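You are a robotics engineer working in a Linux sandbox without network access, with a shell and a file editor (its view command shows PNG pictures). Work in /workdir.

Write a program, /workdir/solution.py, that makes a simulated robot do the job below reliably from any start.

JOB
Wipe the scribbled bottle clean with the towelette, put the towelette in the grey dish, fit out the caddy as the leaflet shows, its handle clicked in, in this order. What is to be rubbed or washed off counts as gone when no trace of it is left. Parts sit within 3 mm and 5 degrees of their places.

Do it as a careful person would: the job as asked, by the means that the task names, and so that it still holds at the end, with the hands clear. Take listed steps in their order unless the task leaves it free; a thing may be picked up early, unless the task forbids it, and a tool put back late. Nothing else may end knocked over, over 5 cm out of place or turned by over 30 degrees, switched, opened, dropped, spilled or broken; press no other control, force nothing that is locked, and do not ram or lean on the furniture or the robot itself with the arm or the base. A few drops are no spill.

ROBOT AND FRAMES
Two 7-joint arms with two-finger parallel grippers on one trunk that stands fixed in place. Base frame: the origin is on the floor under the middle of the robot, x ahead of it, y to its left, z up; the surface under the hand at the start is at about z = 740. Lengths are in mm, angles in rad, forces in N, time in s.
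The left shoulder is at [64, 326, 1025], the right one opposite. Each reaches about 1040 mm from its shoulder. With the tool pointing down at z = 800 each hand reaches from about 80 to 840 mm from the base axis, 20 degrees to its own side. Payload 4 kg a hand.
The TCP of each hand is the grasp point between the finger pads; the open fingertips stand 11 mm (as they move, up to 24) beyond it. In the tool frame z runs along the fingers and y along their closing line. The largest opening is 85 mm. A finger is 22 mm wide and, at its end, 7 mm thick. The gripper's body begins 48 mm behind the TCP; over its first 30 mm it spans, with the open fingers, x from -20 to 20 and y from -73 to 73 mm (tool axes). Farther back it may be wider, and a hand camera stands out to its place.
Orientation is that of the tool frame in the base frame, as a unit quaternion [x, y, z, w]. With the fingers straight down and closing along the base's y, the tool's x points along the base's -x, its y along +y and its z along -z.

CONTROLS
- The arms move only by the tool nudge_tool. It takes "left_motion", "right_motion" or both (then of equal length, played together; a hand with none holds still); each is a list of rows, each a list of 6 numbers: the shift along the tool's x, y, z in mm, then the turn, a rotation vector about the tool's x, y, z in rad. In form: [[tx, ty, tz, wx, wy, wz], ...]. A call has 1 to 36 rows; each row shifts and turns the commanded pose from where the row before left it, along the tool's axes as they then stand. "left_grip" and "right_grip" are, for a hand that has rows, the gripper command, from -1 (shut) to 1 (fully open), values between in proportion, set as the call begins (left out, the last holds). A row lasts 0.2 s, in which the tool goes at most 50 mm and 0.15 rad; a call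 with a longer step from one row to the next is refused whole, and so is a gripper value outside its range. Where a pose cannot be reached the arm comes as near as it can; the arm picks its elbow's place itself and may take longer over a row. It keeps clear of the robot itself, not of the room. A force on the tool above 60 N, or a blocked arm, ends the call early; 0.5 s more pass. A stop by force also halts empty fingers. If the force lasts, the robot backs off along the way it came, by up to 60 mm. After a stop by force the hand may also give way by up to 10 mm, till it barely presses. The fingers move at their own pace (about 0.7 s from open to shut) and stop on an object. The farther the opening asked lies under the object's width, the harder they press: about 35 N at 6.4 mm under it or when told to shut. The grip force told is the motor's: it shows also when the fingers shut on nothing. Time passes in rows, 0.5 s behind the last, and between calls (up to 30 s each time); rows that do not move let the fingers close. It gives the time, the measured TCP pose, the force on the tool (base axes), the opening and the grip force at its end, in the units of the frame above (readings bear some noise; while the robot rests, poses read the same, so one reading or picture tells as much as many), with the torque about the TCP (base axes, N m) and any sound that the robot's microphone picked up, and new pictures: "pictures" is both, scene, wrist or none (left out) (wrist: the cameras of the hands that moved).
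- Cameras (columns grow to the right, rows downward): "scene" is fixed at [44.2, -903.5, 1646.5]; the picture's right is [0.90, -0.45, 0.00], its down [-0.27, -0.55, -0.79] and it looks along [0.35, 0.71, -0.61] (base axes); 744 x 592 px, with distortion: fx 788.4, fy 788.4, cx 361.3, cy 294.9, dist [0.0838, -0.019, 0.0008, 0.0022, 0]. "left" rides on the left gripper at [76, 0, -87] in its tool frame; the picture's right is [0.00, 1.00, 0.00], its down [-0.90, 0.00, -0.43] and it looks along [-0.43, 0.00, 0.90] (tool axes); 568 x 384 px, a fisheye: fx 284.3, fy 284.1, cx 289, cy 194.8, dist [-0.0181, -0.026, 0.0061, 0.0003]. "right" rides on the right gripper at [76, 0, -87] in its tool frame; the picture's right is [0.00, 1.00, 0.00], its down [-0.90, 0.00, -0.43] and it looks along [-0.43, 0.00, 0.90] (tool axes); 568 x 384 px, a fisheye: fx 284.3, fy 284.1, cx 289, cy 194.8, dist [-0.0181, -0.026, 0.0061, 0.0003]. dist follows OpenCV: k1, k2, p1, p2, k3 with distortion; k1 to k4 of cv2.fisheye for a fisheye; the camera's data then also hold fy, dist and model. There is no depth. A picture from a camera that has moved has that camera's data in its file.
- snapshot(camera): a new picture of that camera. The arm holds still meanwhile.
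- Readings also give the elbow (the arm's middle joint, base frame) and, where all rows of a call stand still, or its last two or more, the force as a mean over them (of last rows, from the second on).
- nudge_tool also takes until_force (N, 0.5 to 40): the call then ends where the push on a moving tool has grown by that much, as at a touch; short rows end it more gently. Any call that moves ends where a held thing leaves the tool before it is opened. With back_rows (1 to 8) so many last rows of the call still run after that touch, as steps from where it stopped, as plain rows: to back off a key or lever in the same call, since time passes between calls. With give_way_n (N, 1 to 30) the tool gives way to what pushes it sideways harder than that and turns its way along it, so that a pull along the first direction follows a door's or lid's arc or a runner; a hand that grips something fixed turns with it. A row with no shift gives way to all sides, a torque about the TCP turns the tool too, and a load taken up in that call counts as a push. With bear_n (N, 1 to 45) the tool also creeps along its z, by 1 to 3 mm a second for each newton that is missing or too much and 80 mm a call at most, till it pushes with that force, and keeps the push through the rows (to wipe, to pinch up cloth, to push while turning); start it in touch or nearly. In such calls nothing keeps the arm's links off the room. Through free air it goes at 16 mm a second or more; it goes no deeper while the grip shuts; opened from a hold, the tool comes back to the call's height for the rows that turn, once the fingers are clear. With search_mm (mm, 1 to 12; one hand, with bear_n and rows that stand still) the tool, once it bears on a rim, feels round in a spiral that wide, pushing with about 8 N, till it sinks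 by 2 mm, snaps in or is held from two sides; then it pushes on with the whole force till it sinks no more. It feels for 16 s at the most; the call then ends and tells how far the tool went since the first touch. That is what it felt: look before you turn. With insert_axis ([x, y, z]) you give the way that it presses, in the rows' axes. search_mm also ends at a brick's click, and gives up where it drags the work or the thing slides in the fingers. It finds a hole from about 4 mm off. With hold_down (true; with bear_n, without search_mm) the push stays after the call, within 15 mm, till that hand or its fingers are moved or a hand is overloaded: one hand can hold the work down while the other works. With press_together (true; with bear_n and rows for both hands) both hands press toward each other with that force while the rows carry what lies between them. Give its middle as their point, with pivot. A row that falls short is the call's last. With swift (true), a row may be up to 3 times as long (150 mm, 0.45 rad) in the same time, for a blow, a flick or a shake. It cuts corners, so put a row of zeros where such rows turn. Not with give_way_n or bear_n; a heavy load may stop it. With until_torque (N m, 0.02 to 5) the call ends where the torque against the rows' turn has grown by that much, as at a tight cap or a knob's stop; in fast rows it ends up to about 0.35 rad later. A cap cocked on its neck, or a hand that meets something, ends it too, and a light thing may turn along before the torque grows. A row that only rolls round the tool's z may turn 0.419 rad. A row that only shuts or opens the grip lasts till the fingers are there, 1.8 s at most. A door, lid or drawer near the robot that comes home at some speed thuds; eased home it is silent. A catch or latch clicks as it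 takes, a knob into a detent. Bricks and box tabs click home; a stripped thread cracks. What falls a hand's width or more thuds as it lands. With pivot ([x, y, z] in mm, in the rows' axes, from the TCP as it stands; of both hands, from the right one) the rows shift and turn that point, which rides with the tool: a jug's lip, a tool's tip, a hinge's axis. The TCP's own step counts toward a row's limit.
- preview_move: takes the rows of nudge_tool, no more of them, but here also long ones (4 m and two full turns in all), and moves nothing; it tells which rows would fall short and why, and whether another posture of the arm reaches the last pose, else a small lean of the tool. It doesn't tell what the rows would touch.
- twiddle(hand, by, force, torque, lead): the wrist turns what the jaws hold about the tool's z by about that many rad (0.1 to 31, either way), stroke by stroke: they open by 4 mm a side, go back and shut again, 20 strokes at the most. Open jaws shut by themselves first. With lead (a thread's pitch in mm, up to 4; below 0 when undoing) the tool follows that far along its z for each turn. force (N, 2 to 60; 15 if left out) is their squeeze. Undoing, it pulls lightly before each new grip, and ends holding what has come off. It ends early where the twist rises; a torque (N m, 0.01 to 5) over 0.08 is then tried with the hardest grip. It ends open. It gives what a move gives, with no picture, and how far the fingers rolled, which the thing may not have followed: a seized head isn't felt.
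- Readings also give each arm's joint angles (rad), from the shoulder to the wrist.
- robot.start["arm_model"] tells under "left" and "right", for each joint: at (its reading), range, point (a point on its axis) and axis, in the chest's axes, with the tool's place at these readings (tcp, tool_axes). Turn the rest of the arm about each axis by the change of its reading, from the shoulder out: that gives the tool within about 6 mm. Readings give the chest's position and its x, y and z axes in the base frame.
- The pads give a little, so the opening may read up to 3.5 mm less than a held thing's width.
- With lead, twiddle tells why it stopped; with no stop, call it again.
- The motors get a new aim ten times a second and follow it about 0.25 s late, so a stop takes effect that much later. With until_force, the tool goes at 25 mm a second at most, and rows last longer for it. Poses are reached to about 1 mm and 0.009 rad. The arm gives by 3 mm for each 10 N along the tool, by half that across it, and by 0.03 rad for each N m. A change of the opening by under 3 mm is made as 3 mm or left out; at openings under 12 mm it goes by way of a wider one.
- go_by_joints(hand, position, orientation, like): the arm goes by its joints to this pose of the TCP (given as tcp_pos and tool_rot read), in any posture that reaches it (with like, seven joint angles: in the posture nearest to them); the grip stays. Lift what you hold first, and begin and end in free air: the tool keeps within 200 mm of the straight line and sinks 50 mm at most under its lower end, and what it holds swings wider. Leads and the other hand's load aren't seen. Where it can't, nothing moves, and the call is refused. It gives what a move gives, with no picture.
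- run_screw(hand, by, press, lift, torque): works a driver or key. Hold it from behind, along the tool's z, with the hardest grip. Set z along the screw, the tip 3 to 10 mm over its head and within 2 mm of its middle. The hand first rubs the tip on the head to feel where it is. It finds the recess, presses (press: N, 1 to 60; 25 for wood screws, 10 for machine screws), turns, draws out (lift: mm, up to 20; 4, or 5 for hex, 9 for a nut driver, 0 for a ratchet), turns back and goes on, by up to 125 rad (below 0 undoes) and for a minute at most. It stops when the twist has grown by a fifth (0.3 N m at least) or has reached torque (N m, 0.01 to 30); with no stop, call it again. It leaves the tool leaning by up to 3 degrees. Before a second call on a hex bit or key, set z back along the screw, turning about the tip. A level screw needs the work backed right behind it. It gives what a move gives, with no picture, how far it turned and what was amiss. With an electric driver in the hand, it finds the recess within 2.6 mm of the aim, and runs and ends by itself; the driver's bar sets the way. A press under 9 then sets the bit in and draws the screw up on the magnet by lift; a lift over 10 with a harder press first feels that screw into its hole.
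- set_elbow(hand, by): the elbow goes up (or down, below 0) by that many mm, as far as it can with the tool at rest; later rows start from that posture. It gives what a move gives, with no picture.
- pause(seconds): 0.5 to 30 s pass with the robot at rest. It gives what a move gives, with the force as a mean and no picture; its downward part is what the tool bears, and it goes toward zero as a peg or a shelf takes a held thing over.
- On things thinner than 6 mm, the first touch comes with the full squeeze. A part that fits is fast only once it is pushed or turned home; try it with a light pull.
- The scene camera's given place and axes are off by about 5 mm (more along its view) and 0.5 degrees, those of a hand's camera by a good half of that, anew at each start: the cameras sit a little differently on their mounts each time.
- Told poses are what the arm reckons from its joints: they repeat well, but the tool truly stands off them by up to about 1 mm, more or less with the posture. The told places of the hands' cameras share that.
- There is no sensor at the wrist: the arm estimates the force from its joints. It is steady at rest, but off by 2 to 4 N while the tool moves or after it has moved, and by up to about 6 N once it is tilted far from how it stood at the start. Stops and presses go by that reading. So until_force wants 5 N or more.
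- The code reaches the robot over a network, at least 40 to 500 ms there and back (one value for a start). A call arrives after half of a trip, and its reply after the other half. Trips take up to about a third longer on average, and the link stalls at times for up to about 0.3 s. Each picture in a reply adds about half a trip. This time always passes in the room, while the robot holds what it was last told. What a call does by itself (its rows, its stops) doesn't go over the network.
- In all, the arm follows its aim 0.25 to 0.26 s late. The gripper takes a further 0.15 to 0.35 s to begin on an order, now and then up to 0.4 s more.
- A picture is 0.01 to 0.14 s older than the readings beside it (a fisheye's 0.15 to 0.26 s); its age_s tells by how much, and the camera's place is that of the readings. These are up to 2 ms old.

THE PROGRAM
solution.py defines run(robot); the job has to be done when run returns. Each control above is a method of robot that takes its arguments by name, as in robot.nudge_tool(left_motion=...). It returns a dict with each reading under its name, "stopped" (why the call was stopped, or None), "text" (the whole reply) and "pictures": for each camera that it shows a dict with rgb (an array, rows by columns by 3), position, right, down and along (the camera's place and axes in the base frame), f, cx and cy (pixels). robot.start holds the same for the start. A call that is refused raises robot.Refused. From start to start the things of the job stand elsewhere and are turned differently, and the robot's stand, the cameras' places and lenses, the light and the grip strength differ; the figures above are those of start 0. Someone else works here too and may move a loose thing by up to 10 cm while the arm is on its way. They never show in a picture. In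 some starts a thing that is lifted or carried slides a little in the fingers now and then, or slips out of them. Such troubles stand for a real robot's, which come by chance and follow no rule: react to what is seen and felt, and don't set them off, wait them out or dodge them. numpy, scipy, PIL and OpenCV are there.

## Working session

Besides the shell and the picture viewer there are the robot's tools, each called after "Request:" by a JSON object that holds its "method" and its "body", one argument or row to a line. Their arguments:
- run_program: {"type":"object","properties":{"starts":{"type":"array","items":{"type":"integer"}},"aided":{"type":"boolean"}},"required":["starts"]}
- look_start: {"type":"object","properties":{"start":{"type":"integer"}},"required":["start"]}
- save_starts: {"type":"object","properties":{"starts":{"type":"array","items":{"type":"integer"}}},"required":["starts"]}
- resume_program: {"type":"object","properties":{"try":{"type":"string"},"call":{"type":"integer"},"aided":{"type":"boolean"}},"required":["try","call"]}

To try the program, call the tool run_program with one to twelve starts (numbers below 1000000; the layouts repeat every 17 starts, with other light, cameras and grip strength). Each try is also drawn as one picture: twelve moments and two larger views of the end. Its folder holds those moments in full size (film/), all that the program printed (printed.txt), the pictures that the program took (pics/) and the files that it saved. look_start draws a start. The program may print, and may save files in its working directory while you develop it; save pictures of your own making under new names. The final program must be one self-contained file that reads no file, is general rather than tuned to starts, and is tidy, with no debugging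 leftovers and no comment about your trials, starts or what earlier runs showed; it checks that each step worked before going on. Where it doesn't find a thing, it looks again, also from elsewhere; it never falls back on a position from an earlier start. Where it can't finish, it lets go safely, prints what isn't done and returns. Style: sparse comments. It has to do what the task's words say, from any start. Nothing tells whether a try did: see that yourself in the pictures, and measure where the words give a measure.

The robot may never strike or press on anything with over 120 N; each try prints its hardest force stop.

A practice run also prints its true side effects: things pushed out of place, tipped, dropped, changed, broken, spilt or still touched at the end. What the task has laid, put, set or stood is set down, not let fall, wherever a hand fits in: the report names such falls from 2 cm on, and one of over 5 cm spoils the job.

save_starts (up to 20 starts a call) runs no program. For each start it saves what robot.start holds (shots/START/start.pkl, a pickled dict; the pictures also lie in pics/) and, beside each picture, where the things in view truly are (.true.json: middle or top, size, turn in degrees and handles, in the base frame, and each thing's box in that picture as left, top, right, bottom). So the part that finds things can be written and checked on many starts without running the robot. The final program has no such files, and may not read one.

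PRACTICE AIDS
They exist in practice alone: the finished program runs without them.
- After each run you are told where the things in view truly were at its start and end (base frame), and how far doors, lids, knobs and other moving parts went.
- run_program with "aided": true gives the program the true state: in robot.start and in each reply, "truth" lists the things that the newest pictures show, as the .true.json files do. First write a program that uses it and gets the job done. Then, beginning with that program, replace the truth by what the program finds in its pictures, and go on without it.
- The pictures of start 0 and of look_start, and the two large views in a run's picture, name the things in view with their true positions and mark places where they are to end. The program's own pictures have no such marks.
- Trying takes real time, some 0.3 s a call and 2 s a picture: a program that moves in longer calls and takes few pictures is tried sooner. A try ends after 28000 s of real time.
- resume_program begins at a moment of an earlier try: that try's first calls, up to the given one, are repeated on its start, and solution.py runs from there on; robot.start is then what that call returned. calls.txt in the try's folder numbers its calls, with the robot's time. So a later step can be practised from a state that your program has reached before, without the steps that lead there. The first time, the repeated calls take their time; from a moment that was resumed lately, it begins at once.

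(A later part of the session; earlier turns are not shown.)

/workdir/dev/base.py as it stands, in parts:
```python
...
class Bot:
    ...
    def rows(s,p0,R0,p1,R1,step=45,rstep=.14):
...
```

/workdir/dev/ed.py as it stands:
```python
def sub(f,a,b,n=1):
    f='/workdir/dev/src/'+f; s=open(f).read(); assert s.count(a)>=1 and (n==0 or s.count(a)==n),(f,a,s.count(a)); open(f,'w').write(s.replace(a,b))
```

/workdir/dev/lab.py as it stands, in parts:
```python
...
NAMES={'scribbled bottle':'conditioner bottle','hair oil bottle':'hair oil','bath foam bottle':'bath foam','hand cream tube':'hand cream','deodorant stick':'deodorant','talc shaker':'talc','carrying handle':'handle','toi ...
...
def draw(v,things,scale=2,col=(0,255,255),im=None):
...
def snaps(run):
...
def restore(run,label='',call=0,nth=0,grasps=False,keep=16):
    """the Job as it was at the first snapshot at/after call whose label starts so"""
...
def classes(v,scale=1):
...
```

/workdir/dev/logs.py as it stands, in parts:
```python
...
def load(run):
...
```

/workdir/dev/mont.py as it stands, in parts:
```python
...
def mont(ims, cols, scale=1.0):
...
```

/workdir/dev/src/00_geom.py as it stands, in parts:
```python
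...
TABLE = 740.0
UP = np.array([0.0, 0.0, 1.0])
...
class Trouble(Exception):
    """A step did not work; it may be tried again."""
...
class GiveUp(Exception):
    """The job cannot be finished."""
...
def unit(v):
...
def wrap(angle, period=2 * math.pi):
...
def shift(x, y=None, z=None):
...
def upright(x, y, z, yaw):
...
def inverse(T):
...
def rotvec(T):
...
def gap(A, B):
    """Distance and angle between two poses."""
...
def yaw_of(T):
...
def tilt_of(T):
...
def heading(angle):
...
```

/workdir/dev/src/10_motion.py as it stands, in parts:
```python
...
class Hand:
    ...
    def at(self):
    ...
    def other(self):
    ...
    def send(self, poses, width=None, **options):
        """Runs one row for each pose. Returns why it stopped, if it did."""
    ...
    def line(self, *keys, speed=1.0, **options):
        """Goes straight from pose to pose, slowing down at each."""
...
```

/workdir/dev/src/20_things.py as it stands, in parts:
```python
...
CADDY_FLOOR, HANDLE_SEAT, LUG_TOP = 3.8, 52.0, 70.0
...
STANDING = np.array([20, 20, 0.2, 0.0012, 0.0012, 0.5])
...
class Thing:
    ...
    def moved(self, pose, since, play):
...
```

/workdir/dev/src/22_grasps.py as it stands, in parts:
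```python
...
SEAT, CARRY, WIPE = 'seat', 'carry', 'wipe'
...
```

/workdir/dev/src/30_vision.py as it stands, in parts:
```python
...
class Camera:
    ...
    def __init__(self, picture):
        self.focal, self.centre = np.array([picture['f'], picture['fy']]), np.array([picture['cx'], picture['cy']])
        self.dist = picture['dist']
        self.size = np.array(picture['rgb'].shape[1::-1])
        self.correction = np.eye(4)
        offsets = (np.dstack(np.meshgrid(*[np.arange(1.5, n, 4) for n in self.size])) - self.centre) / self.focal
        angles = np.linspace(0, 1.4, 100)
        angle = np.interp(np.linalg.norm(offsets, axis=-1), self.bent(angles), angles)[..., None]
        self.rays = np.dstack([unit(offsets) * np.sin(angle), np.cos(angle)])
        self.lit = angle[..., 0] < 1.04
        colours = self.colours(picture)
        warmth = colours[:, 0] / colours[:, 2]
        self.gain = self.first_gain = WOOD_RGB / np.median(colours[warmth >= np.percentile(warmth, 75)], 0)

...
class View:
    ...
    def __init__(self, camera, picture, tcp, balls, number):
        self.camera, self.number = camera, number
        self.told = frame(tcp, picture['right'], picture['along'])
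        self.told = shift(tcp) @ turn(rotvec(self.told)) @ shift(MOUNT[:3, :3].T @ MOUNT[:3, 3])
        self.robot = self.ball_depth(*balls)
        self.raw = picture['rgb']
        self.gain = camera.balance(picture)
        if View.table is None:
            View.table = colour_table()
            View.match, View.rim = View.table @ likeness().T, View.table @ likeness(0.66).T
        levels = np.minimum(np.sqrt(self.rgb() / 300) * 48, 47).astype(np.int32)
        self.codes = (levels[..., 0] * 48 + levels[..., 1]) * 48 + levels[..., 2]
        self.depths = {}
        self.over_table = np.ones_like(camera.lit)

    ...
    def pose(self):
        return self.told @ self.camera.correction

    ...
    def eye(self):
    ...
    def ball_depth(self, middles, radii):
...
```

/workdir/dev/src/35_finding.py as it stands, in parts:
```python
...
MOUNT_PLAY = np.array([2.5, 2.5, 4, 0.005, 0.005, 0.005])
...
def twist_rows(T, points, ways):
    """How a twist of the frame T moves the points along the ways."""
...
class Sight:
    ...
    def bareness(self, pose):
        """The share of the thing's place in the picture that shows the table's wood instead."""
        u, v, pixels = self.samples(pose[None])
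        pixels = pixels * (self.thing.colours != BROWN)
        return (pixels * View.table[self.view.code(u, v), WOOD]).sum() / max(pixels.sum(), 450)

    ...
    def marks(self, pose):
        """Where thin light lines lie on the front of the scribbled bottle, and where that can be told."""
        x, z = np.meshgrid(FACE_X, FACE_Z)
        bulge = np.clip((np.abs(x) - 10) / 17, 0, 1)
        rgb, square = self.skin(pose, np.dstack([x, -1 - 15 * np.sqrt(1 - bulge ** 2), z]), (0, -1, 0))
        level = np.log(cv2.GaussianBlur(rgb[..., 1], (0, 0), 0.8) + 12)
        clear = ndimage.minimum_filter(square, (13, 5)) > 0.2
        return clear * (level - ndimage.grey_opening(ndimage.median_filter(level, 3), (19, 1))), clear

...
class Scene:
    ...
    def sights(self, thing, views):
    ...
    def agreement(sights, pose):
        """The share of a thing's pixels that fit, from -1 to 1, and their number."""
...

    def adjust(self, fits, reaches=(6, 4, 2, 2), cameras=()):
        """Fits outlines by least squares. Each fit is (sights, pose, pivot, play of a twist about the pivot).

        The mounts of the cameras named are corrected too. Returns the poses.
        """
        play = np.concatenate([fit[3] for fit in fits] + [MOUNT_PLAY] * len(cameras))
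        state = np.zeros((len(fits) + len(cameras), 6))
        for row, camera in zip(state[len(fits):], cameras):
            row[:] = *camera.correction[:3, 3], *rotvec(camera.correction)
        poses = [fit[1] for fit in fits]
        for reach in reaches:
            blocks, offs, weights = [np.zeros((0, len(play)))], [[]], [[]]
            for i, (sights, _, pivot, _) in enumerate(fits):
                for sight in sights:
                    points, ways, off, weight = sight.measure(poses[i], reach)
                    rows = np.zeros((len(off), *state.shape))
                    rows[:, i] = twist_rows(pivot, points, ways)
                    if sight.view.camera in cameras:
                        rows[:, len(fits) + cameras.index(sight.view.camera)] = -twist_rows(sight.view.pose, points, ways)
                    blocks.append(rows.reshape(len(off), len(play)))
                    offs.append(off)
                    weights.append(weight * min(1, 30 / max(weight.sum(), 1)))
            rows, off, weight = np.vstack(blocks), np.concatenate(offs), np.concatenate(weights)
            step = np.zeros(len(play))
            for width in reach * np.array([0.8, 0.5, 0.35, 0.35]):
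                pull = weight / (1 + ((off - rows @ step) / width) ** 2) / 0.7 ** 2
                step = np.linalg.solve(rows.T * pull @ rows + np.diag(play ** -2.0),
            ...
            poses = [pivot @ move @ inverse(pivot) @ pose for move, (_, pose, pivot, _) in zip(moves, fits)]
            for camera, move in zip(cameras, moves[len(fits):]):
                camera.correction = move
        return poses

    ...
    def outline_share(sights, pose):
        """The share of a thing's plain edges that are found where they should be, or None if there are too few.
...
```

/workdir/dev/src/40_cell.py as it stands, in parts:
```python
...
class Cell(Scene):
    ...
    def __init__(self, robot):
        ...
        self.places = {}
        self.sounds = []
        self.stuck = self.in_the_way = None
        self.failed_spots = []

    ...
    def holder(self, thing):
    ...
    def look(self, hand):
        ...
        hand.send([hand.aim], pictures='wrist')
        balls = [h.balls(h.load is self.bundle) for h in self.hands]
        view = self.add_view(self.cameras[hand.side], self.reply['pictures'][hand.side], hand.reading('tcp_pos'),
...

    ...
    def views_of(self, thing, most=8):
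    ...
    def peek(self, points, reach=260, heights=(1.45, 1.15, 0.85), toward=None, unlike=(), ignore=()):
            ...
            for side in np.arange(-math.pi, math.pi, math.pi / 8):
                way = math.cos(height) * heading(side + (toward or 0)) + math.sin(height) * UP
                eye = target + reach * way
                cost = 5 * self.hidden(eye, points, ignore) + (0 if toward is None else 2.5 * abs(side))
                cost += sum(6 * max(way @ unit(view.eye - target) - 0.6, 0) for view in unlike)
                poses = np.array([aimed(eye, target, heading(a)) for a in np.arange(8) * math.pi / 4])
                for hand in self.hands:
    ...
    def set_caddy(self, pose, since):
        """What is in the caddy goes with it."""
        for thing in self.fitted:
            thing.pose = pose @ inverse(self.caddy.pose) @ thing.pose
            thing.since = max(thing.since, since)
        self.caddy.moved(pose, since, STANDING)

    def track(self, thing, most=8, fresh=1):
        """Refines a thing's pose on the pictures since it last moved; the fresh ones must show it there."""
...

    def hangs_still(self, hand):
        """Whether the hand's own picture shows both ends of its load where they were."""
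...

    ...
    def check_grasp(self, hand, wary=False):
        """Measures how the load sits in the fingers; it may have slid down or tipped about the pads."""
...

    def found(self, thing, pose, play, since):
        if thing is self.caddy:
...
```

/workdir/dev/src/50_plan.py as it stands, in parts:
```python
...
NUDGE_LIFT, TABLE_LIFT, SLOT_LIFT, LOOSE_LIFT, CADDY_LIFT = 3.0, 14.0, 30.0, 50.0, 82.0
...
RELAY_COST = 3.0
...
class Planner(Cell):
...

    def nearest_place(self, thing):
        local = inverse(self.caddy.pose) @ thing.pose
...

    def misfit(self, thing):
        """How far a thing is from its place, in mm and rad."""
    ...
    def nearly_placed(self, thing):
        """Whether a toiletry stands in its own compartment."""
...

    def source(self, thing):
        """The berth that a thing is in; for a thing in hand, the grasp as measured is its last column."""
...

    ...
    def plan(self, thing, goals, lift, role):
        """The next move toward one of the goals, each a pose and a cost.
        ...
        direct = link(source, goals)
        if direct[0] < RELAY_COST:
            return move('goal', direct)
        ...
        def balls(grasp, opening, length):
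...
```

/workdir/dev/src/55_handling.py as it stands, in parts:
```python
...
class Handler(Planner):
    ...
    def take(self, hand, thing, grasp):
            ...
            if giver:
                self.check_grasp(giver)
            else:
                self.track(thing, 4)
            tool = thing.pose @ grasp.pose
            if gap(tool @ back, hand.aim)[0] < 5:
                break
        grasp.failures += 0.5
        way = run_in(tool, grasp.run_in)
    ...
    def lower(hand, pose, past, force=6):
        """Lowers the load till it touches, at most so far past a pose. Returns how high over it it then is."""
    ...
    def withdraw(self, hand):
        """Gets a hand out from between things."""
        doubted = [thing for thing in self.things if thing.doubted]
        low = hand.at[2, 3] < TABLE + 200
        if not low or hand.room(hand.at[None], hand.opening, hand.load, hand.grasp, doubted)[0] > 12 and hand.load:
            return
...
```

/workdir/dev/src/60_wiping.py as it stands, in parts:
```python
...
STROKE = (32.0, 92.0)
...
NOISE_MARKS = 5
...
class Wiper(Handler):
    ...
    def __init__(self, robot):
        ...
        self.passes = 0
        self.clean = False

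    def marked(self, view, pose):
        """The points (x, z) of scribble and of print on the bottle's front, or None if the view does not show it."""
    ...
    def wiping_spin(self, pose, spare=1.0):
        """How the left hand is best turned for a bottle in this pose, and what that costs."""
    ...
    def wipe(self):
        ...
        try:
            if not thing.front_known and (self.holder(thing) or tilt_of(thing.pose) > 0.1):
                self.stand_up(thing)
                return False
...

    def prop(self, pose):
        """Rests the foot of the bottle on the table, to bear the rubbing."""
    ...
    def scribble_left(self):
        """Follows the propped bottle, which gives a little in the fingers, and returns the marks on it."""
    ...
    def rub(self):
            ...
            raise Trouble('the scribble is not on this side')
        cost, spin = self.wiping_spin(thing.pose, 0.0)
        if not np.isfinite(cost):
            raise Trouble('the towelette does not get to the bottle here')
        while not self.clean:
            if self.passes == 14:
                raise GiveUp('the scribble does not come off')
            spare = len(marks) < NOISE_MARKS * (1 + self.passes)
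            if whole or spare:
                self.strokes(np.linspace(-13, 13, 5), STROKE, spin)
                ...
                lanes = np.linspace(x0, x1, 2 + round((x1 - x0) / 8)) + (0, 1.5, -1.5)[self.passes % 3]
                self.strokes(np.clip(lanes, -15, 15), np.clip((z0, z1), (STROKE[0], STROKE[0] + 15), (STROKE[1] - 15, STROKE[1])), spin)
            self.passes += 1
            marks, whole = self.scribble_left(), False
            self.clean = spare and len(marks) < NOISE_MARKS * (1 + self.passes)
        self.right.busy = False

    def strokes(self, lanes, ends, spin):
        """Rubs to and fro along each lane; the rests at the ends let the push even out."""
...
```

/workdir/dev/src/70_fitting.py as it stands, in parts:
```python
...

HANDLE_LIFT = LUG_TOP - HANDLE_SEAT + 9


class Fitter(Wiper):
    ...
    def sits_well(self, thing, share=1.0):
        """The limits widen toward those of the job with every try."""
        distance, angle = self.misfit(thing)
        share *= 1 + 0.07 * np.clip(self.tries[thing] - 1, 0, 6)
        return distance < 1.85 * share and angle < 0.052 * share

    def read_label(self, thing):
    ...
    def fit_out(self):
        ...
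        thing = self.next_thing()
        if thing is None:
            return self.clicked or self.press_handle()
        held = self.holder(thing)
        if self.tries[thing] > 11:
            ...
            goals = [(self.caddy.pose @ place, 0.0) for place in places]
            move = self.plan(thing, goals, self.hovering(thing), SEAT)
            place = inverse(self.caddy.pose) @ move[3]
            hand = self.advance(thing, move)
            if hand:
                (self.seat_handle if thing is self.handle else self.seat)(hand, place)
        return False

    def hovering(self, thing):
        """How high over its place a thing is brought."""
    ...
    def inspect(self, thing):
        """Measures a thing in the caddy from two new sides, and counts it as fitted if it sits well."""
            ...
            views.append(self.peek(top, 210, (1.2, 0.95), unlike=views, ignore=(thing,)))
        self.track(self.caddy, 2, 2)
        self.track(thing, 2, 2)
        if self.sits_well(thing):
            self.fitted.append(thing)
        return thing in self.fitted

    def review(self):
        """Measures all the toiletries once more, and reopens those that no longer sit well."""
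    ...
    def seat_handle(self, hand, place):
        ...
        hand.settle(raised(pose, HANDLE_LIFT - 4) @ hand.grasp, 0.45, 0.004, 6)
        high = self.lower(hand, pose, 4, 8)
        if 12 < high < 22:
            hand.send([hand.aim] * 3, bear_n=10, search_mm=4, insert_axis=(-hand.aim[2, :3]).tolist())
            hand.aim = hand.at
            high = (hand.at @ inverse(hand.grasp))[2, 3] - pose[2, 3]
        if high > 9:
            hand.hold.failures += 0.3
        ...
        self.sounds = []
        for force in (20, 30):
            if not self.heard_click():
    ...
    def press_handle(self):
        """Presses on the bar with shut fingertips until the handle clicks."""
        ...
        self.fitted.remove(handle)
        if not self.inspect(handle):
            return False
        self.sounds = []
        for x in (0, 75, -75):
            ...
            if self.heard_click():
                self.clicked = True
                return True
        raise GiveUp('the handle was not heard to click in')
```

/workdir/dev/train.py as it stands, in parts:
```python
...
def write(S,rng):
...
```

```bash
cd /workdir/dev; python3 t/calls.py 023_start149 126 133 dish | cut -c1-260; python3 t/calls.py 023_start149 186 200 | cut -c1-260; python3 - <<'E'
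import sys; sys.path.insert(0,'/workdir/dev')
from lab import *
log=load('023_start149')
for i in (192,195,196,197): print(i,[l for l in log[i][2]['text'].splitlines() if 'reach' in l or 'joint' in l or 'elbow' in l])
E
python3 t/calls.py 023_start147 60 90 dish | grep -B1 "grey" | cut -c1-200; sed -n 22,50p ../runs/023_start147/out.txt | cut -c1-150
```

```text
126 rub  nudge {'right_motion': 1, 'pictures': 'wrist'} t302.7 [438.0, 46.1, 820.2] [-0.4, -2.0, -0.8] 52.6  
       [('grey dish', None, -90.0, None), ('grey dish', [463.0, 440.0, 751.0], -90.0, 0)]
127 recover  nudge {'left_motion': 3} t303.9 [441.1, 168.2, 910.2] [-1.8, -0.9, 1.0] 2.2  
128 recover  nudge {'right_motion': 3} t305.3 [437.4, 44.9, 864.6] [-0.9, -1.3, -1.5] 52.6  
129  nudge {'left_motion': 13} t310.7 [429.5, 460.4, 1069.3] [-1.1, -1.2, 0.4] 2.2  
130  nudge {'right_motion': 7} t312.8 [457.5, 167.1, 826.3] [-0.3, -2.7, 0.1] 52.6  
131  nudge {'right_motion': 1, 'pictures': 'wrist'} t313.6 [457.7, 167.0, 826.1] [-0.1, -2.3, 0.0] 52.6  
       [('grey dish', None, -90.0, None), ('grey dish', [463.0, 440.0, 751.0], -90.0, 0)]
132 locate dish nudge {'left_motion': 12} t317.5 [411.0, 420.3, 954.8] [1.1, -0.1, -0.6] 1.4  
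186  nudge {'right_motion': 1, 'pictures': 'wrist'} t442.6 [427.3, 274.0, 830.1] [-0.7, -0.3, 0.9] 51.8  
187  nudge {'right_motion': 2} t444.0 [426.7, 274.4, 830.5] [-0.2, -1.1, -0.5] 51.8  
188 lower  nudge {'right_motion': 2, 'until_force': np.int64(6)} t445.7 [427.5, 274.3, 807.1] [0.8, -1.3, 2.8] 51.8  
189 rub  nudge {'right_motion': 1, 'pictures': 'wrist'} t446.5 [427.4, 274.2, 807.1] [1.3, -1.1, 2.9] 51.8  
190 rub  nudge {'left_motion': 20} t451.4 [412.2, 392.9, 879.2] [-1.9, -1.5, -1.1] 1.4  
191 rub  nudge {'left_motion': 7} t453.4 [436.6, 338.0, 834.4] [-4.4, 20.8, 0.2] 2.2  
192 rub  nudge {'left_motion': 3, 'until_force': np.int64(5)} t454.6 [438.3, 336.6, 831.8] [-0.5, 0.1, -2.1] 1.4 stopped in row 2 (left hand): the force on the tool changed by as much as was asked (hand on the other arm); the commanded pose now lies on the row
193 rub  nudge {'left_motion': 16, 'bear_n': np.int64(8)} t458.3 [447.9, 315.9, 844.6] [7.0, 36.0, 2.8] 1.4  
194 rub  nudge {'left_motion': 14, 'bear_n': np.int64(8)} t461.7 [431.8, 303.6, 861.7] [6.4, 39.1, 1.0] 1.4  
195 rub  nudge {'left_motion': 14, 'bear_n': np.int64(8)} t462.4 [431.0, 304.8, 863.4] [9.2, 39.0, -0.3] 1.4  
196 rub  nudge {'left_motion': 7} t463.2 [431.5, 305.3, 862.9] [8.7, 38.1, -0.6] 2.2  
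197  nudge {'left_motion': 17} t467.3 [432.5, 306.0, 862.8] [8.6, 39.4, -0.7] 2.2  
192 ['left_joint angles: [-0.429, 0.646, -0.054, 1.913, -0.546, 0.922, -0.864]', 'left_elbow: [288.1, 440.0, 1360.8]', 'right_joint angles: [0.906, 1.229, -0.333, 0.56, 0.272, 1.365, 0.574]', 'right_elbow: [309.1, -22.2, 1168.0]', "left joints allow a turn about the tool's z of: [5.585, -2.618]"]
195 ['left_joint angles: [-0.361, 0.503, -0.049, 2.03, -0.62, 0.846, -0.908]', 'left_elbow: [246.8, 407.1, 1393.9]', "left hand out of reach, approached as far as the arm can: row 1 (row 1: the arm would meet the robot's body; short by 1.0 mm and 0.0 rad)", 'right_joint angles: [0.838, 1.126, -0.358, 0.703, 0.274, 1.307, 0.593]', 'right_elbow: [318.0, -52.0, 1208.1]', "left joints allow a turn about the tool's z of: [0.0, -0.175]"]
196 ['left_joint angles: [-0.361, 0.503, -0.051, 2.032, -0.621, 0.841, -0.906]', 'left_elbow: [246.8, 407.1, 1393.9]', 'left hand out of reach, approached as far as the arm can: row 1 (row 1: the arm would meet the other arm; short by 14.0 mm and 0.0 rad)', 'right_joint angles: [0.836, 1.126, -0.358, 0.703, 0.272, 1.306, 0.593]', 'right_elbow: [317.9, -53.0, 1208.0]', "left joints allow a turn about the tool's z of: [0.0, -0.175]"]
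197 ['left_joint angles: [-0.365, 0.503, -0.051, 2.032, -0.621, 0.84, -0.899]', 'left_elbow: [246.8, 407.1, 1393.9]', 'left hand out of reach, approached as far as the arm can: row 1 (row 1: the arm would meet the other arm; short by 12.0 mm and 0.035 rad)', 'right_joint angles: [0.836, 1.126, -0.358, 0.703, 0.272, 1.299, 0.592]', 'right_elbow: [317.9, -53.0, 1208.0]', "left joints allow a turn about the tool's z of: [0.0, -0.175]"]
64 rub  nudge {'right_motion': 1, 'pictures': 'wrist'} t180.9 [486.0, 41.8, 819.0] [-1.0, -3.5, -2.1] 52.0  
       [('grey dish', None, -90.0, None), ('grey dish', [463.0, 290.0, 751.0], -90.0, 0)]
--
74 rub  nudge {'right_motion': 1, 'pictures': 'wrist'} t205.8 [486.2, 40.1, 817.9] [-0.4, -3.3, -3.2] 52.0  
       [('grey dish', None, -90.0, None), ('grey dish', [463.0, 290.0, 751.0], -90.0, 0)]
--
84 rub  nudge {'right_motion': 1, 'pictures': 'wrist'} t230.6 [486.1, 39.0, 816.7] [-1.8, -3.5, -3.6] 52.0  
       [('grey dish', None, -90.0, None), ('grey dish', [463.0, 290.0, 751.0], -90.0, 0)]
--
88 locate dish nudge {'left_motion': 1, 'pictures': 'wrist'} t236.7 [508.1, 287.3, 958.8] [-1.1, -0.2, 0.7] 1.6  
       [('grey dish', None, -90.0, None), ('grey dish', [463.0, 290.0, 751.0], -90.0, 0)]
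[22] plan conditioner bottle -> (goal right <wipe c0.5 w54> [479 111 751] None)
[22] take_towelette 
[31] plan conditioner bottle -> (goal right <wipe c0.5 w54> [479 111 751] None)
[31] take right conditioner bottle <wipe c0.5 w54>
 [33] track conditioner bottle -> [597 -279 806] y-54 t0 ERR [0.9 -0.2 -0.4] -3.5 t0
 [35] close_on right <wipe c0.5 w54> -> 52.0 38.3 [-2.5 -0.7 0.8]
[42] check_grasp right -> [483 66 819] y-174 t44 ERR [0.4 -1.2 -0.2] -1.7 t44 slid [0 0 0] [0 0 0]
[43] lower right -> -1.40
[44] rub 
 [45] marked -> (1704, 797)
 [55] marked -> (18, 435)
 [65] marked -> (13, 411)
 [75] marked -> (23, 168)
 [85] doubt dish ->
Trying again: the dish is not where it was
[85] recover 
[87] locate dish
 [89] hunt dish -> [513 333 740] False
 [91] hunt dish -> [463 291 740] True
= -> [463 291 751] y-90 t0 ERR [-0.4 1 0.1] 0.2 t0
[91] plan conditioner bottle -> (goal right <wipe c0.5 w54> [480 11 751] None)
[93] check_grasp right -> [479 -34 819] y178 t44 ERR [-0.5 -1.3 -1.4] -2.4 t46 slid [-1.9 -0.3 1.5] [-0.3 5 0.1]
[94] lower right -> -3.74
[95] rub 
 [96] marked -> (0, 850)
 [106] marked -> (8, 0)
[106] set_down right
 [109] check_grasp right -> [480 -1 851] y-180 t1 ERR [-0.2 -1.7 -0.9] -2.8 t2 slid [-4.7 0.1 3.5] [0 11.2 -0.6]
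 [110] lower right -> -0.48
```

```bash
cd /workdir/dev; python3 - <<'E'
import sys; sys.path.insert(0,'/workdir/dev')
from lab import *
ims=[]
for run,call in (('023_start147',85),('023_start147',89),('023_start147',91),('023_start149',132),('023_start149',134),('023_start149',136)):
    J=restore(run,'view',call,keep=1); v=J.views[-1]
    d=J.dish
    d.pose=upright(463,290 if '147' in run else 440,740,-math.pi/2)
    s=J.sights(d,[v]); print(call,v.side,v.gain,s[0].bareness(d.pose),J.agreement(s,d.pose),J.outline_share(s,d.pose))
    im=draw(v,[d],1); im[cv2.resize(np.isfinite(v.robot).astype(np.uint8),None,fx=4,fy=4)>0]//=2
    ims.append(im)
    if call in (85,132): ims.append(classes(v))
cv2.imwrite('/tmp/a.png',mont(ims,4,0.85))
E
grep -n -A6 "def make_dish" src/20_things.py
```

```text
85 right [1.13 1.11 1.04] 6.819981640070637e-05 (np.float64(0.9646544456481934), np.float64(404.7912236770438)) None
89 left [0.96 0.93 0.79] 0.007709636256167797 (np.float64(0.7276864577406366), np.float64(3520.116586939315)) 0.8936170212765957
91 left [0.98 0.97 0.88] 0.001402267018488412 (np.float64(0.7607204885466219), np.float64(13830.66843212285)) 0.7846153846153846
132 right [1.08 1.03 0.94] 0.06083002062547426 (np.float64(-0.99062180519104), np.float64(158.13205940588014)) None
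134 left [1.07 1.   0.86] 0.0001638900131925984 (np.float64(0.781758801624626), np.float64(4264.08330979241)) 0.7931034482758621
136 left [0.88 0.83 0.76] 0.0322187618184086 (np.float64(0.6745437703879228), np.float64(4197.041153815941)) 0.8787878787878788
210:def make_dish():
211-    return Thing('dish', tray_boxes(95, 72.5, 22, 4, 3), [tray(94.4, 72.2, 14, 22, 3, 3, PALE, 2.3)])
212-
213-
214-def make_stand():
215-    return Thing('stand', [column(136, 75, 0, 24, 8)], [])
216-
```

View /tmp/a.png

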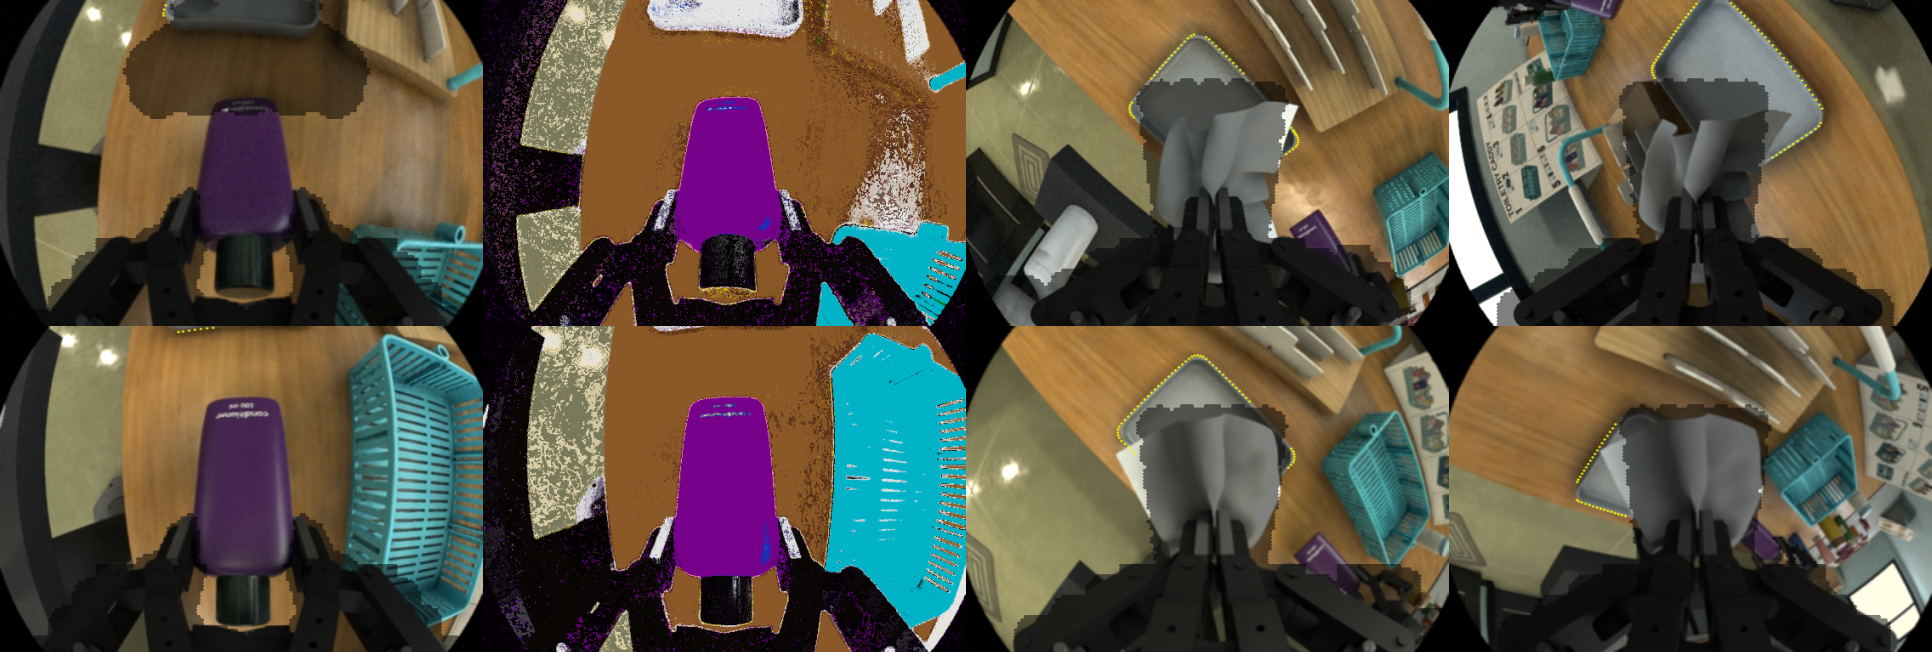

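```bash
cd /workdir/dev; python3 - <<'E'
from ed import sub
# A sliver
sub('35_finding.py', ".sum() / max(pixels.sum(), 450)", ".sum() / max(pixels.sum(), 450, 12 * pixels.max())")
# C marks
sub('35_finding.py', """        clear = ndimage.minimum_filter(square, (13, 5)) > 0.2
        return clear * (level - ndimage.grey_opening(ndimage.median_filter(level, 3), (19, 1))), clear""",
"""        ground = ndimage.grey_opening(ndimage.median_filter(level, 3), (19, 1))
        clear = ndimage.minimum_filter(square * (ground < math.log(130)), (13, 5)) > 0.2
        return clear * (level - ground), clear""")
sub('40_cell.py', "balls = [h.balls(h.load is self.bundle) for h in self.hands]", "balls = [hand.balls(hand.load is self.bundle), hand.other.balls(False)]")
# F view corrections
sub('30_vision.py', """        self.robot = self.ball_depth(*balls)""", """        self.correction = np.eye(4)
        self.robot = self.ball_depth(*balls)""")
sub('30_vision.py', "return self.told @ self.camera.correction", "return self.told @ self.camera.correction @ self.correction")
sub('35_finding.py', "def adjust(self, fits, reaches=(6, 4, 2, 2), cameras=()):", "def adjust(self, fits, reaches=(6, 4, 2, 2), askew=()):")
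sub('35_finding.py', "The mounts of the cameras named are corrected too. Returns the poses.", "The cameras or single views named as askew are corrected too. Returns the poses.")
sub('35_finding.py', """[MOUNT_PLAY] * len(cameras))
        state = np.zeros((len(fits) + len(cameras), 6))
        for row, camera in zip(state[len(fits):], cameras):
            row[:] = *camera.correction[:3, 3], *rotvec(camera.correction)""", """[MOUNT_PLAY] * len(askew))
        state = np.zeros((len(fits) + len(askew), 6))
        for row, source in zip(state[len(fits):], askew):
            row[:] = *source.correction[:3, 3], *rotvec(source.correction)""")
sub('35_finding.py', """                    if sight.view.camera in cameras:
                        rows[:, len(fits) + cameras.index(sight.view.camera)] = -twist_rows(sight.view.pose, points, ways)""",
"""                    for k, source in enumerate(askew, len(fits)):
                        if source in (sight.view, sight.view.camera):
                            rows[:, k] = -twist_rows(sight.view.pose, points, ways)""")
sub('35_finding.py', """            for camera, move in zip(cameras, moves[len(fits):]):
                camera.correction = move""", """            for source, move in zip(askew, moves[len(fits):]):
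                source.correction = move""")
E
cat > t/gauge.py <<'E'
import sys; sys.path.insert(0,'/workdir/dev')
from lab import *
import lab
INV={v:k for k,v in NAMES.items()}
res={}
for run in sys.argv[1:]:
    log,sn,shots=snaps(run)
    for k,(n,label,S) in enumerate(sn):
        if not label.startswith('inspect') or 'divider' in label or 'handle' in label: continue
        name=label[8:]
        nx=[s for s in sn[k:] if s[1].startswith('track caddy')]
        if not nx: continue
        row=[]
        for mode in ('old','caddy','joint'):
            J=restore(run,'track caddy',nx[0][0],keep=2); t=[x for x in J.things if x.name==name][0]
            tr={x['name']:x for v in J.views for x in v.truth if 'centre' in x}
            if INV[name] not in tr: break
            c=J.caddy
            try:
                J.track(c,2,2)
                if mode=='caddy':
                    J.set_caddy(J.adjust([(J.sights(c,J.views),c.pose,c.pivot,STANDING)],(5,3,2,2),J.views)[0],c.since)
                J.track(t,2,2)
                if mode=='joint':
                    c.pose,t.pose=J.adjust([(J.sights(x,J.views),x.pose,x.pivot,x.freedom) for x in (c,t)],(5,4,3,2,2),J.views)
            except Trouble as e: print(run,n,e); break
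            a,b=tr[INV[name]],tr['toiletry caddy']
            e=(t.centre-c.centre)[:2]-(np.array(a['centre'])-b['centre'])[:2]
            y=0 if t.round else wrap(math.degrees(yaw_of(t.pose)-yaw_of(c.pose))-a['yaw']+b['yaw'],180)
            row.append((np.linalg.norm(e),abs(y)))
        if len(row)==3:
            res[run,n,name,''.join(v.side[0] for v in J.views)]=row
    lab._RUNS.clear()
R=np.array(list(res.values()))
for k,r in res.items():
    if np.max(r,0)[0]>2.2 or np.max(r,0)[1]>3: print(k,np.round(r,1).tolist())
print(len(R)); print('rms',np.sqrt((R**2).mean(0)).round(2).tolist()); print('p95',np.percentile(R,95,0).round(2).tolist())
E
(python3 t/gauge.py $(cd ../runs; ls -d 023_*) > /tmp/g1.txt &  python3 t/gauge.py $(cd ../runs; ls -d 019_*) > /tmp/g2.txt; wait); cat /tmp/g1.txt /tmp/g2.txt
```

```text
('023_start146', 260, 'hand cream', 'rl') [[5.0, 1.2], [2.3, 0.5], [3.3, 0.2]]
('023_start148', 265, 'deodorant', 'll') [[0.3, 8.2], [0.3, 2.4], [0.4, 1.3]]
('023_start148', 282, 'deodorant', 'll') [[0.6, 7.7], [0.5, 2.0], [0.5, 1.3]]
('023_start148', 316, 'deodorant', 'll') [[0.5, 6.6], [0.3, 2.8], [0.3, 1.9]]
('023_start148', 347, 'deodorant', 'll') [[0.7, 5.4], [0.7, 1.7], [0.7, 1.6]]
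('023_start148', 365, 'deodorant', 'll') [[0.5, 5.7], [0.7, 1.4], [0.7, 1.2]]
('023_start148', 398, 'deodorant', 'll') [[0.3, 8.4], [0.4, 1.0], [0.6, 0.4]]
('023_start148', 416, 'deodorant', 'll') [[0.7, 9.0], [0.6, 2.2], [0.7, 0.6]]
('023_start150', 169, 'conditioner bottle', 'll') [[0.5, 3.1], [0.5, 3.1], [0.4, 2.9]]
('023_start151', 249, 'deodorant', 'll') [[0.2, 3.4], [0.6, 4.1], [0.2, 3.0]]
86
rms [[0.83, 2.31], [0.67, 1.05], [0.69, 0.85]]
p95 [[1.08, 6.35], [1.01, 2.2], [0.93, 1.64]]
019_start122 328 the hand cream is not where it was
89
rms [[0.76, 0.77], [0.78, 0.73], [0.77, 0.61]]
p95 [[1.31, 1.71], [1.32, 1.54], [1.2, 1.19]]
```

```bash
cd /workdir/dev; grep -n "hand cream" ../runs/023_start146/out.txt | cut -c1-170; python3 - <<'E'
import sys; sys.path.insert(0,'/workdir/dev')
from lab import *
J=restore('023_start146','track caddy',261,keep=2); t=J.tube; c=J.caddy
J.track(c,2,2); J.track(t,2,2)
c.pose,t.pose=J.adjust([(J.sights(x,J.views),x.pose,x.pivot,x.freedom) for x in (c,t)],(5,4,3,2,2),J.views)
print(J.n,t.centre,c.centre,[[ (x['name'],x['centre'],x['tilt']) for x in v.truth if 'tube' in x['name'] or 'caddy' in x['name']] for v in J.views],[v.correction[:3,3] for v in J.views])
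cv2.imwrite('/tmp/a.png',np.hstack([draw(v,[t,c],1.7) for v in J.views]))
E
```

```text
15:    hand cream [ 782. -350.  800.] y-105 t0 ERR [-0.1 -0.1  0. ] 1.5 t0
137:[239] plan hand cream -> (goal right <seat c0.6 w16> [628 66 744] None)
138:[239] take right hand cream <seat c0.6 w16>
139: [241] track hand cream -> [782 -351 800] y-107 t0 ERR [0.2 -0.7 0 ] 0.1 t0
148: [265] track hand cream -> [627 72 804] y-86 t0 ERR [-1.2 4.9 0.1] 1.1 t0 misfit 6.6 1.2
149:[260] inspect hand cream -> False
150:[265] plan hand cream -> (goal left <seat c0.0 w14> [628 65 744] None)
151:[265] take left hand cream <seat c0.0 w14>
152: [267] track hand cream -> [628 67 804] y-88 t0 ERR [-0.4 0.1 0.1] -0.6 t0 misfit 1.7 0.5
153: [269] track hand cream -> [627 66 804] y-88 t0 ERR [-0.6 -1.3 0.2] -0.9 t0 misfit 0.4 0.8
159: [287] track hand cream -> [626 66 804] y-87 t0 ERR [-0.7 -0.4 0.1] 0.4 t0 misfit 1.1 0.5
160:[283] inspect hand cream -> True
199: [356] track hand cream -> [627 67 804] y-87 t0 ERR [-0.5 1 0.1] 0.1 t0 misfit 1.3 0.2
265 [627.04  69.25 804.11] [666.58 -10.   775.31] [[('toiletry caddy', [667.0, -9.0, 775.0], 0), ('hand cream tube', [628.0, 67.0, 804.0], 0)], [('toiletry caddy', [667.0, -9.0, 775.0], 0), ('hand cream tube', [628.0, 67.0, 804.0], 0)]] [array([-0.77,  0.52,  0.11]), array([-0.75, -0.77, -0.17])]
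```

View /tmp/a.png

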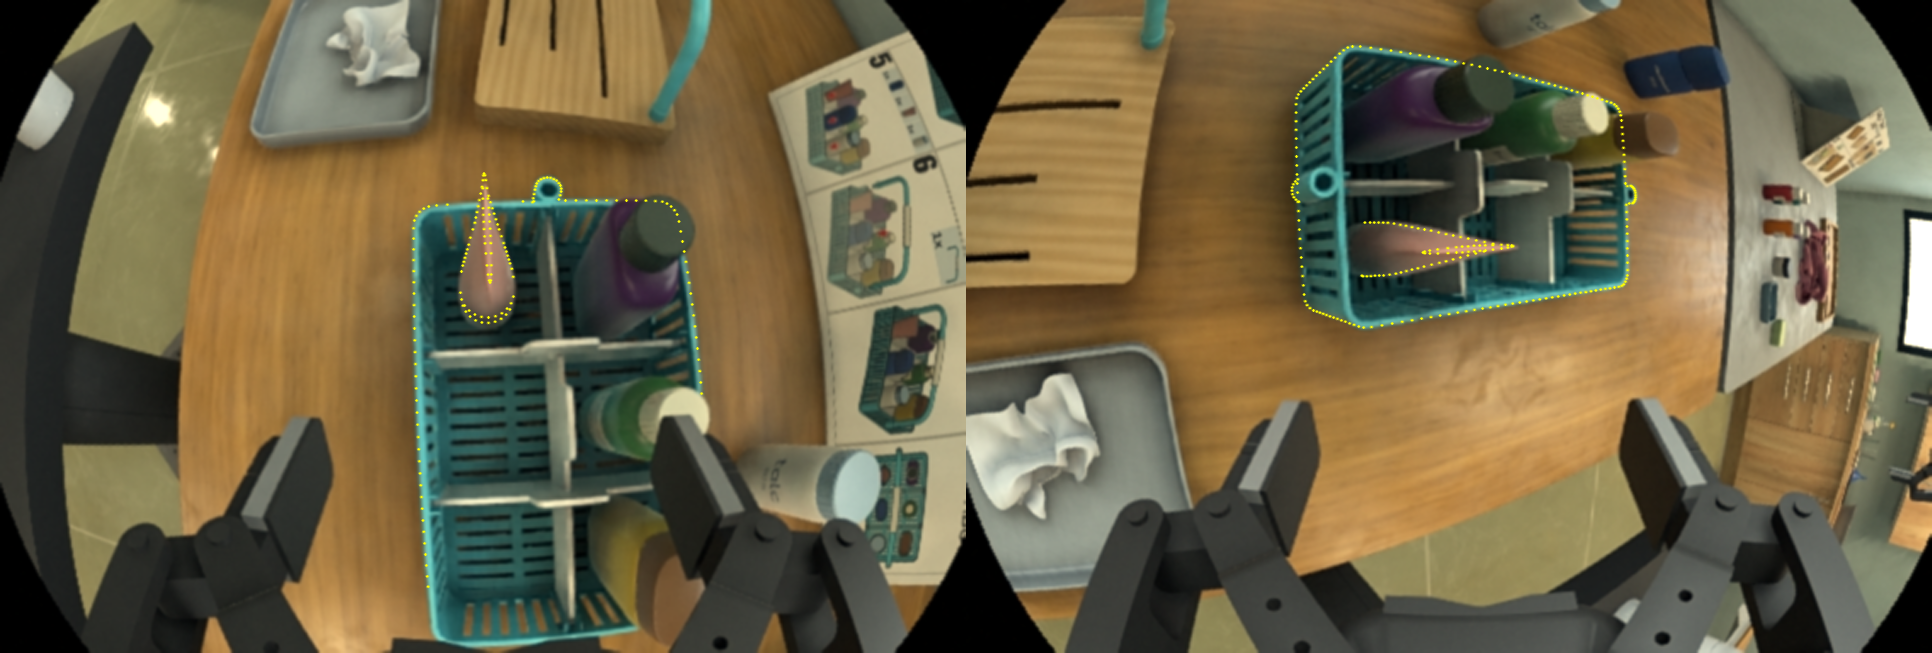

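```bash
cd /workdir/dev; python3 - <<'E'
from ed import sub
import re
# move the place helpers to the cell
p=open('src/50_plan.py').read()
a=p.index("    def nearest_place(self"); b=p.index("    def source(self")
helpers=p[a:b]; open('src/50_plan.py','w').write(p[:a]+p[b:])
sub('40_cell.py', "    def found(self, thing, pose, play, since):", helpers+"    def found(self, thing, pose, play, since):")
sub('40_cell.py', """        for thing in self.fitted:
            thing.pose = pose @ inverse(self.caddy.pose) @ thing.pose
            thing.since = max(thing.since, since)
        self.caddy.moved(pose, since, STANDING)
""", """        for thing in self.places:
            if thing in self.fitted or self.nearly_placed(thing) and not self.holder(thing):
                thing.pose = pose @ inverse(self.caddy.pose) @ thing.pose
                thing.since = max(thing.since, since)
        self.caddy.moved(pose, since, STANDING)
""")
sub('40_cell.py', """    def hangs_still(self, hand):""", """    def gauge(self, things, count):
        \"\"\"Measures things against the caddy on the newest pictures, free of the errors of arms and cameras.\"\"\"
        views, things = self.views[-count:], (self.caddy, *things)
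        for thing in things:
            self.track(thing, count, count)
        fits = [(self.sights(thing, views), thing.pose, thing.pivot, thing.freedom) for thing in things]
        poses = self.adjust(fits, (5, 4, 3, 2, 2), views)
        self.set_caddy(poses[0], self.caddy.since)
        for thing, pose in zip(things, poses):
            thing.pose = pose
        for view in views:
            view.correction = np.eye(4)

    def hangs_still(self, hand):""")
sub('40_cell.py', """                way = math.cos(height) * heading(side + (toward or 0)) + math.sin(height) * UP
""", """                level = heading(side + (toward or 0))
                way = math.cos(height) * level + math.sin(height) * UP
""")
sub('40_cell.py', """                cost += sum(6 * max(way @ unit(view.eye - target) - 0.6, 0) for view in unlike)
""", """                for former in [unit(view.eye - target) for view in unlike]:
                    cost += 6 * max(way @ former - 0.6, 0) + 1.5 * (level @ unit(former * (1, 1, 0))) ** 2
""")
sub('55_handling.py', """                self.check_grasp(giver)
            else:
                self.track(thing, 4)
""", """                self.check_grasp(giver)
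            elif self.nearly_placed(thing):
                self.gauge([thing], len(self.views_of(thing, 3)))
                self.track(self.caddy, 1)
            else:
                self.track(thing, 4)
""")
sub('50_plan.py', "        if direct[0] < RELAY_COST:", "        if direct[0] < (np.inf if lift == NUDGE_LIFT else RELAY_COST):")
sub('55_handling.py', """        doubted = [thing for thing in self.things if thing.doubted]
        low = hand.at[2, 3] < TABLE + 200
""", """        if np.linalg.norm(hand.force) > 22:
            hand.line(shift(25 * unit(hand.force)) @ hand.at, speed=0.6)
        doubted = [thing for thing in self.things if thing.doubted]
        low = hand.at[2, 3] < TABLE + 200
""")
# fitting
sub('70_fitting.py', """        \"\"\"The limits widen toward those of the job with every try.\"\"\"
        distance, angle = self.misfit(thing)
        share *= 1 + 0.07 * np.clip(self.tries[thing] - 1, 0, 6)
        return distance < 1.85 * share and angle < 0.052 * share
""", """        \"\"\"The limits widen toward those of the job with every try, and in the end the compartment has to do.\"\"\"
        distance, angle = self.misfit(thing)
        share = min(share * (1 + 0.07 * max(self.tries[thing] - 1, 0)), max(share, 1.45))
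        near_enough = self.tries[thing] >= MOST_NUDGES and self.nearly_placed(thing)
        return near_enough or distance < 1.85 * share and angle < 0.052 * share
""")
sub('70_fitting.py', "HANDLE_LIFT = LUG_TOP - HANDLE_SEAT + 9\n", "HANDLE_LIFT = LUG_TOP - HANDLE_SEAT + 9\nMOST_NUDGES = 8\n")
sub('70_fitting.py', """        if thing is None:
            return self.clicked or self.press_handle()
        held""", """        if thing is None:
            return self.finish()
        held""")
sub('70_fitting.py', """            move = self.plan(thing, goals, self.hovering(thing), SEAT)
            place""", """            try:
                move = self.plan(thing, goals, self.hovering(thing), SEAT)
            except NoWay:
                if self.handle in self.fitted and self.nearly_placed(thing) and not held:
                    self.stuck, self.tries[thing] = None, MOST_NUDGES
                raise
            place""")
sub('70_fitting.py', """    def hovering(self, thing):""", """    def finish(self):
        \"\"\"With everything in: has the handle click, and sees that this has not shaken anything out of place.\"\"\"
        if not self.clicked:
            self.press_handle()
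        elif not self.reviewed:
            self.review()
        else:
            for thing in self.bottles:
                distance, angle = self.misfit(thing)
                if distance > 3 or angle > math.radians(5):
                    raise GiveUp(f'the {thing.name} is {distance:.1f} mm and {math.degrees(angle):.0f} degrees off')
            return True
        return False

    def hovering(self, thing):""")
sub('70_fitting.py', """        self.track(self.caddy, 2, 2)
        self.track(thing, 2, 2)
        if self.sits_well(thing):""", """        self.gauge([thing], 2)
        if self.sits_well(thing, 1.25 if self.clicked else 1):""")
sub('70_fitting.py', """        self.track(self.caddy, 2, 2)
        for thing in self.bottles:
            self.track(thing, 2, 2)
            if not self.sits_well(thing, 1.1):
                self.fitted.remove(thing)
        self.reviewed = True""", """        self.gauge(self.bottles, 2)
        for thing in self.bottles:
            if not self.sits_well(thing, 1.3 if self.clicked else 1.1):
                self.fitted.remove(thing)
        self.reviewed = True""")
sub('70_fitting.py', """        high = self.lower(hand, pose, 4, 8)
        if 12 < high < 22:
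            hand.send([hand.aim] * 3, bear_n=10, search_mm=4, insert_axis=(-hand.aim[2, :3]).tolist())
            hand.aim = hand.at
            high = (hand.at @ inverse(hand.grasp))[2, 3] - pose[2, 3]
""", """        high, self.sounds, self.reviewed = self.lower(hand, pose, 4, 8), [], False
        for rows, options in ((10, {}), (3, {'search_mm': 4})):
            if 12 < high < 22:
                hand.send([hand.aim] * rows, bear_n=10, insert_axis=(-hand.aim[2, :3]).tolist(), **options)
                hand.aim = hand.at
                high = (hand.at @ inverse(hand.grasp))[2, 3] - pose[2, 3]
""")
sub('70_fitting.py', """        self.sounds = []
        for force in (20, 30):""", """        for force in (20, 30):""")
sub('70_fitting.py', """        if not self.inspect(handle):
            return False
        self.sounds = []""", """        if not self.inspect(handle):
            return
        self.sounds, self.reviewed = [], False""")
sub('70_fitting.py', """                self.clicked = True
                return True
""", """                self.clicked = True
                return
""")
# wiping
sub('60_wiping.py', """        self.clean = False

    def marked""", """        self.polished = self.clean = False

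    def marked""")
sub('60_wiping.py', """            if not thing.front_known and (self.holder(thing) or tilt_of(thing.pose) > 0.1):
""", """            slewed = self.right.load is thing and self.slew() > 0.14
            if slewed or not thing.front_known and (self.holder(thing) or tilt_of(thing.pose) > 0.1):
""")
sub('60_wiping.py', """    def prop(self, pose):""", """    def slew(self):
        \"\"\"How far the bottle has turned in the fingers.\"\"\"
        return gap(self.right.grasp, self.right.hold.pose)[1]

    def prop(self, pose):""")
sub('60_wiping.py', """        cost, spin = self.wiping_spin(thing.pose, 0.0)
        if not np.isfinite(cost):
            raise Trouble('the towelette does not get to the bottle here')
        while not self.clean:
            if self.passes == 14:
                raise GiveUp('the scribble does not come off')
            spare = len(marks) < NOISE_MARKS * (1 + self.passes)
            if whole or spare:""", """        cost, spin = self.wiping_spin(thing.pose, 0.0)
        while not (spare := len(marks) < NOISE_MARKS * (1 + self.passes)) or not self.polished:
            if self.passes == 14:
                raise GiveUp('the scribble does not come off')
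            if not np.isfinite(cost) or self.slew() > 0.22:
                raise Trouble('the towelette does not get to the bottle as it lies')
            if whole or spare:""")
sub('60_wiping.py', """                self.strokes(np.clip(lanes, -15, 15), np.clip((z0, z1), (STROKE[0], STROKE[0] + 15), (STROKE[1] - 15, STROKE[1])), spin)
            self.passes += 1
            marks, whole = self.scribble_left(), False
            self.clean = spare and len(marks) < NOISE_MARKS * (1 + self.passes)
        self.right.busy = False""", """                ends = np.clip((z0, z1), np.add(STROKE[0], (0, 15)), np.subtract(STROKE[1], (15, 0)))
                self.strokes(np.clip(lanes, -15, 15), ends, spin)
            self.passes, self.polished = self.passes + 1, spare
            marks, whole = self.scribble_left(), False
        self.clean, self.right.busy = True, False""")
E
cat > t/under.py <<'E'
import sys; sys.path.insert(0,'/workdir/dev')
from lab import *
import lab
for run in sys.argv[1:]:
    try: J=restore(run,'let_go',0,keep=1,grasps=True)
    except IndexError: continue
    if J.handle not in J.fitted: continue
    out=[]
    for t in J.bottles:
        J.fitted.remove(t)
        try:
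            m=J.plan(t,[(J.caddy.pose@J.nearest_place(t),0.0)],NUDGE_LIFT,SEAT); out.append(f'{t.name[:4]}:{m[0]} {m[1].side[0]} c{m[2].cost:.1f} w{m[2].width:.0f}')
        except NoWay: out.append(t.name[:4]+':NOWAY')
        J.fitted.append(t)
    print(run,' | '.join(out)); lab._RUNS.clear()
E
python3 t/under.py $(cd ../runs; ls -d 023_*); python3 t/clear.py 023_start149 023_start141
```

```text
023_start140 cond:goal r c0.8 w27 | hair:goal r c0.8 w23 | bath:goal r c0.7 w51 | hand:NOWAY | deod:goal r c0.7 w50 | talc:goal l c0.0 w44
023_start141 cond:goal l c0.8 w27 | hair:goal l c0.8 w23 | bath:goal l c0.7 w51 | hand:NOWAY | deod:goal l c0.7 w50 | talc:goal l c0.0 w44
023_start142 cond:goal l c0.8 w27 | hair:goal l c0.8 w23 | bath:goal l c0.7 w51 | hand:NOWAY | deod:goal l c0.7 w50 | talc:goal l c0.2 w44
023_start143 cond:goal l c0.8 w27 | hair:goal l c0.8 w23 | bath:goal l c0.7 w51 | hand:NOWAY | deod:goal l c0.7 w50 | talc:goal l c0.2 w44
023_start144 cond:goal l c0.8 w27 | hair:goal l c0.8 w23 | bath:NOWAY | hand:NOWAY | deod:goal l c0.7 w50 | talc:goal l c0.2 w44
023_start145 cond:goal l c0.8 w27 | hair:goal l c0.8 w23 | bath:goal r c0.7 w51 | hand:NOWAY | deod:goal l c0.7 w50 | talc:goal l c0.0 w44
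023_start146 cond:goal l c0.7 w54 | hair:rest l c0.8 w38 | bath:goal r c0.7 w51 | hand:NOWAY | deod:goal l c0.7 w50 | talc:goal l c0.2 w44
023_start147 cond:NOWAY | hair:goal r c0.8 w23 | bath:goal r c0.7 w51 | hand:NOWAY | deod:goal r c0.7 w50 | talc:goal r c0.0 w44
023_start150 cond:goal l c0.8 w27 | hair:goal l c0.8 w23 | bath:goal r c0.7 w51 | hand:NOWAY | deod:goal l c0.7 w50 | talc:goal l c0.2 w44
023_start151 cond:goal l c0.8 w27 | hair:goal l c0.8 w23 | bath:goal l c0.7 w51 | hand:NOWAY | deod:goal l c0.7 w50 | talc:goal l c0.0 w44
023_start149 ['1.00', '0.99', '0.74', '0.53', '1.00', '0.48', '1.00', '0.21', '1.00', '0.00', '1.00', '1.00', '1.00', '0.00', '1.00']
023_start141 ['1.00', '0.99', '0.79']
```

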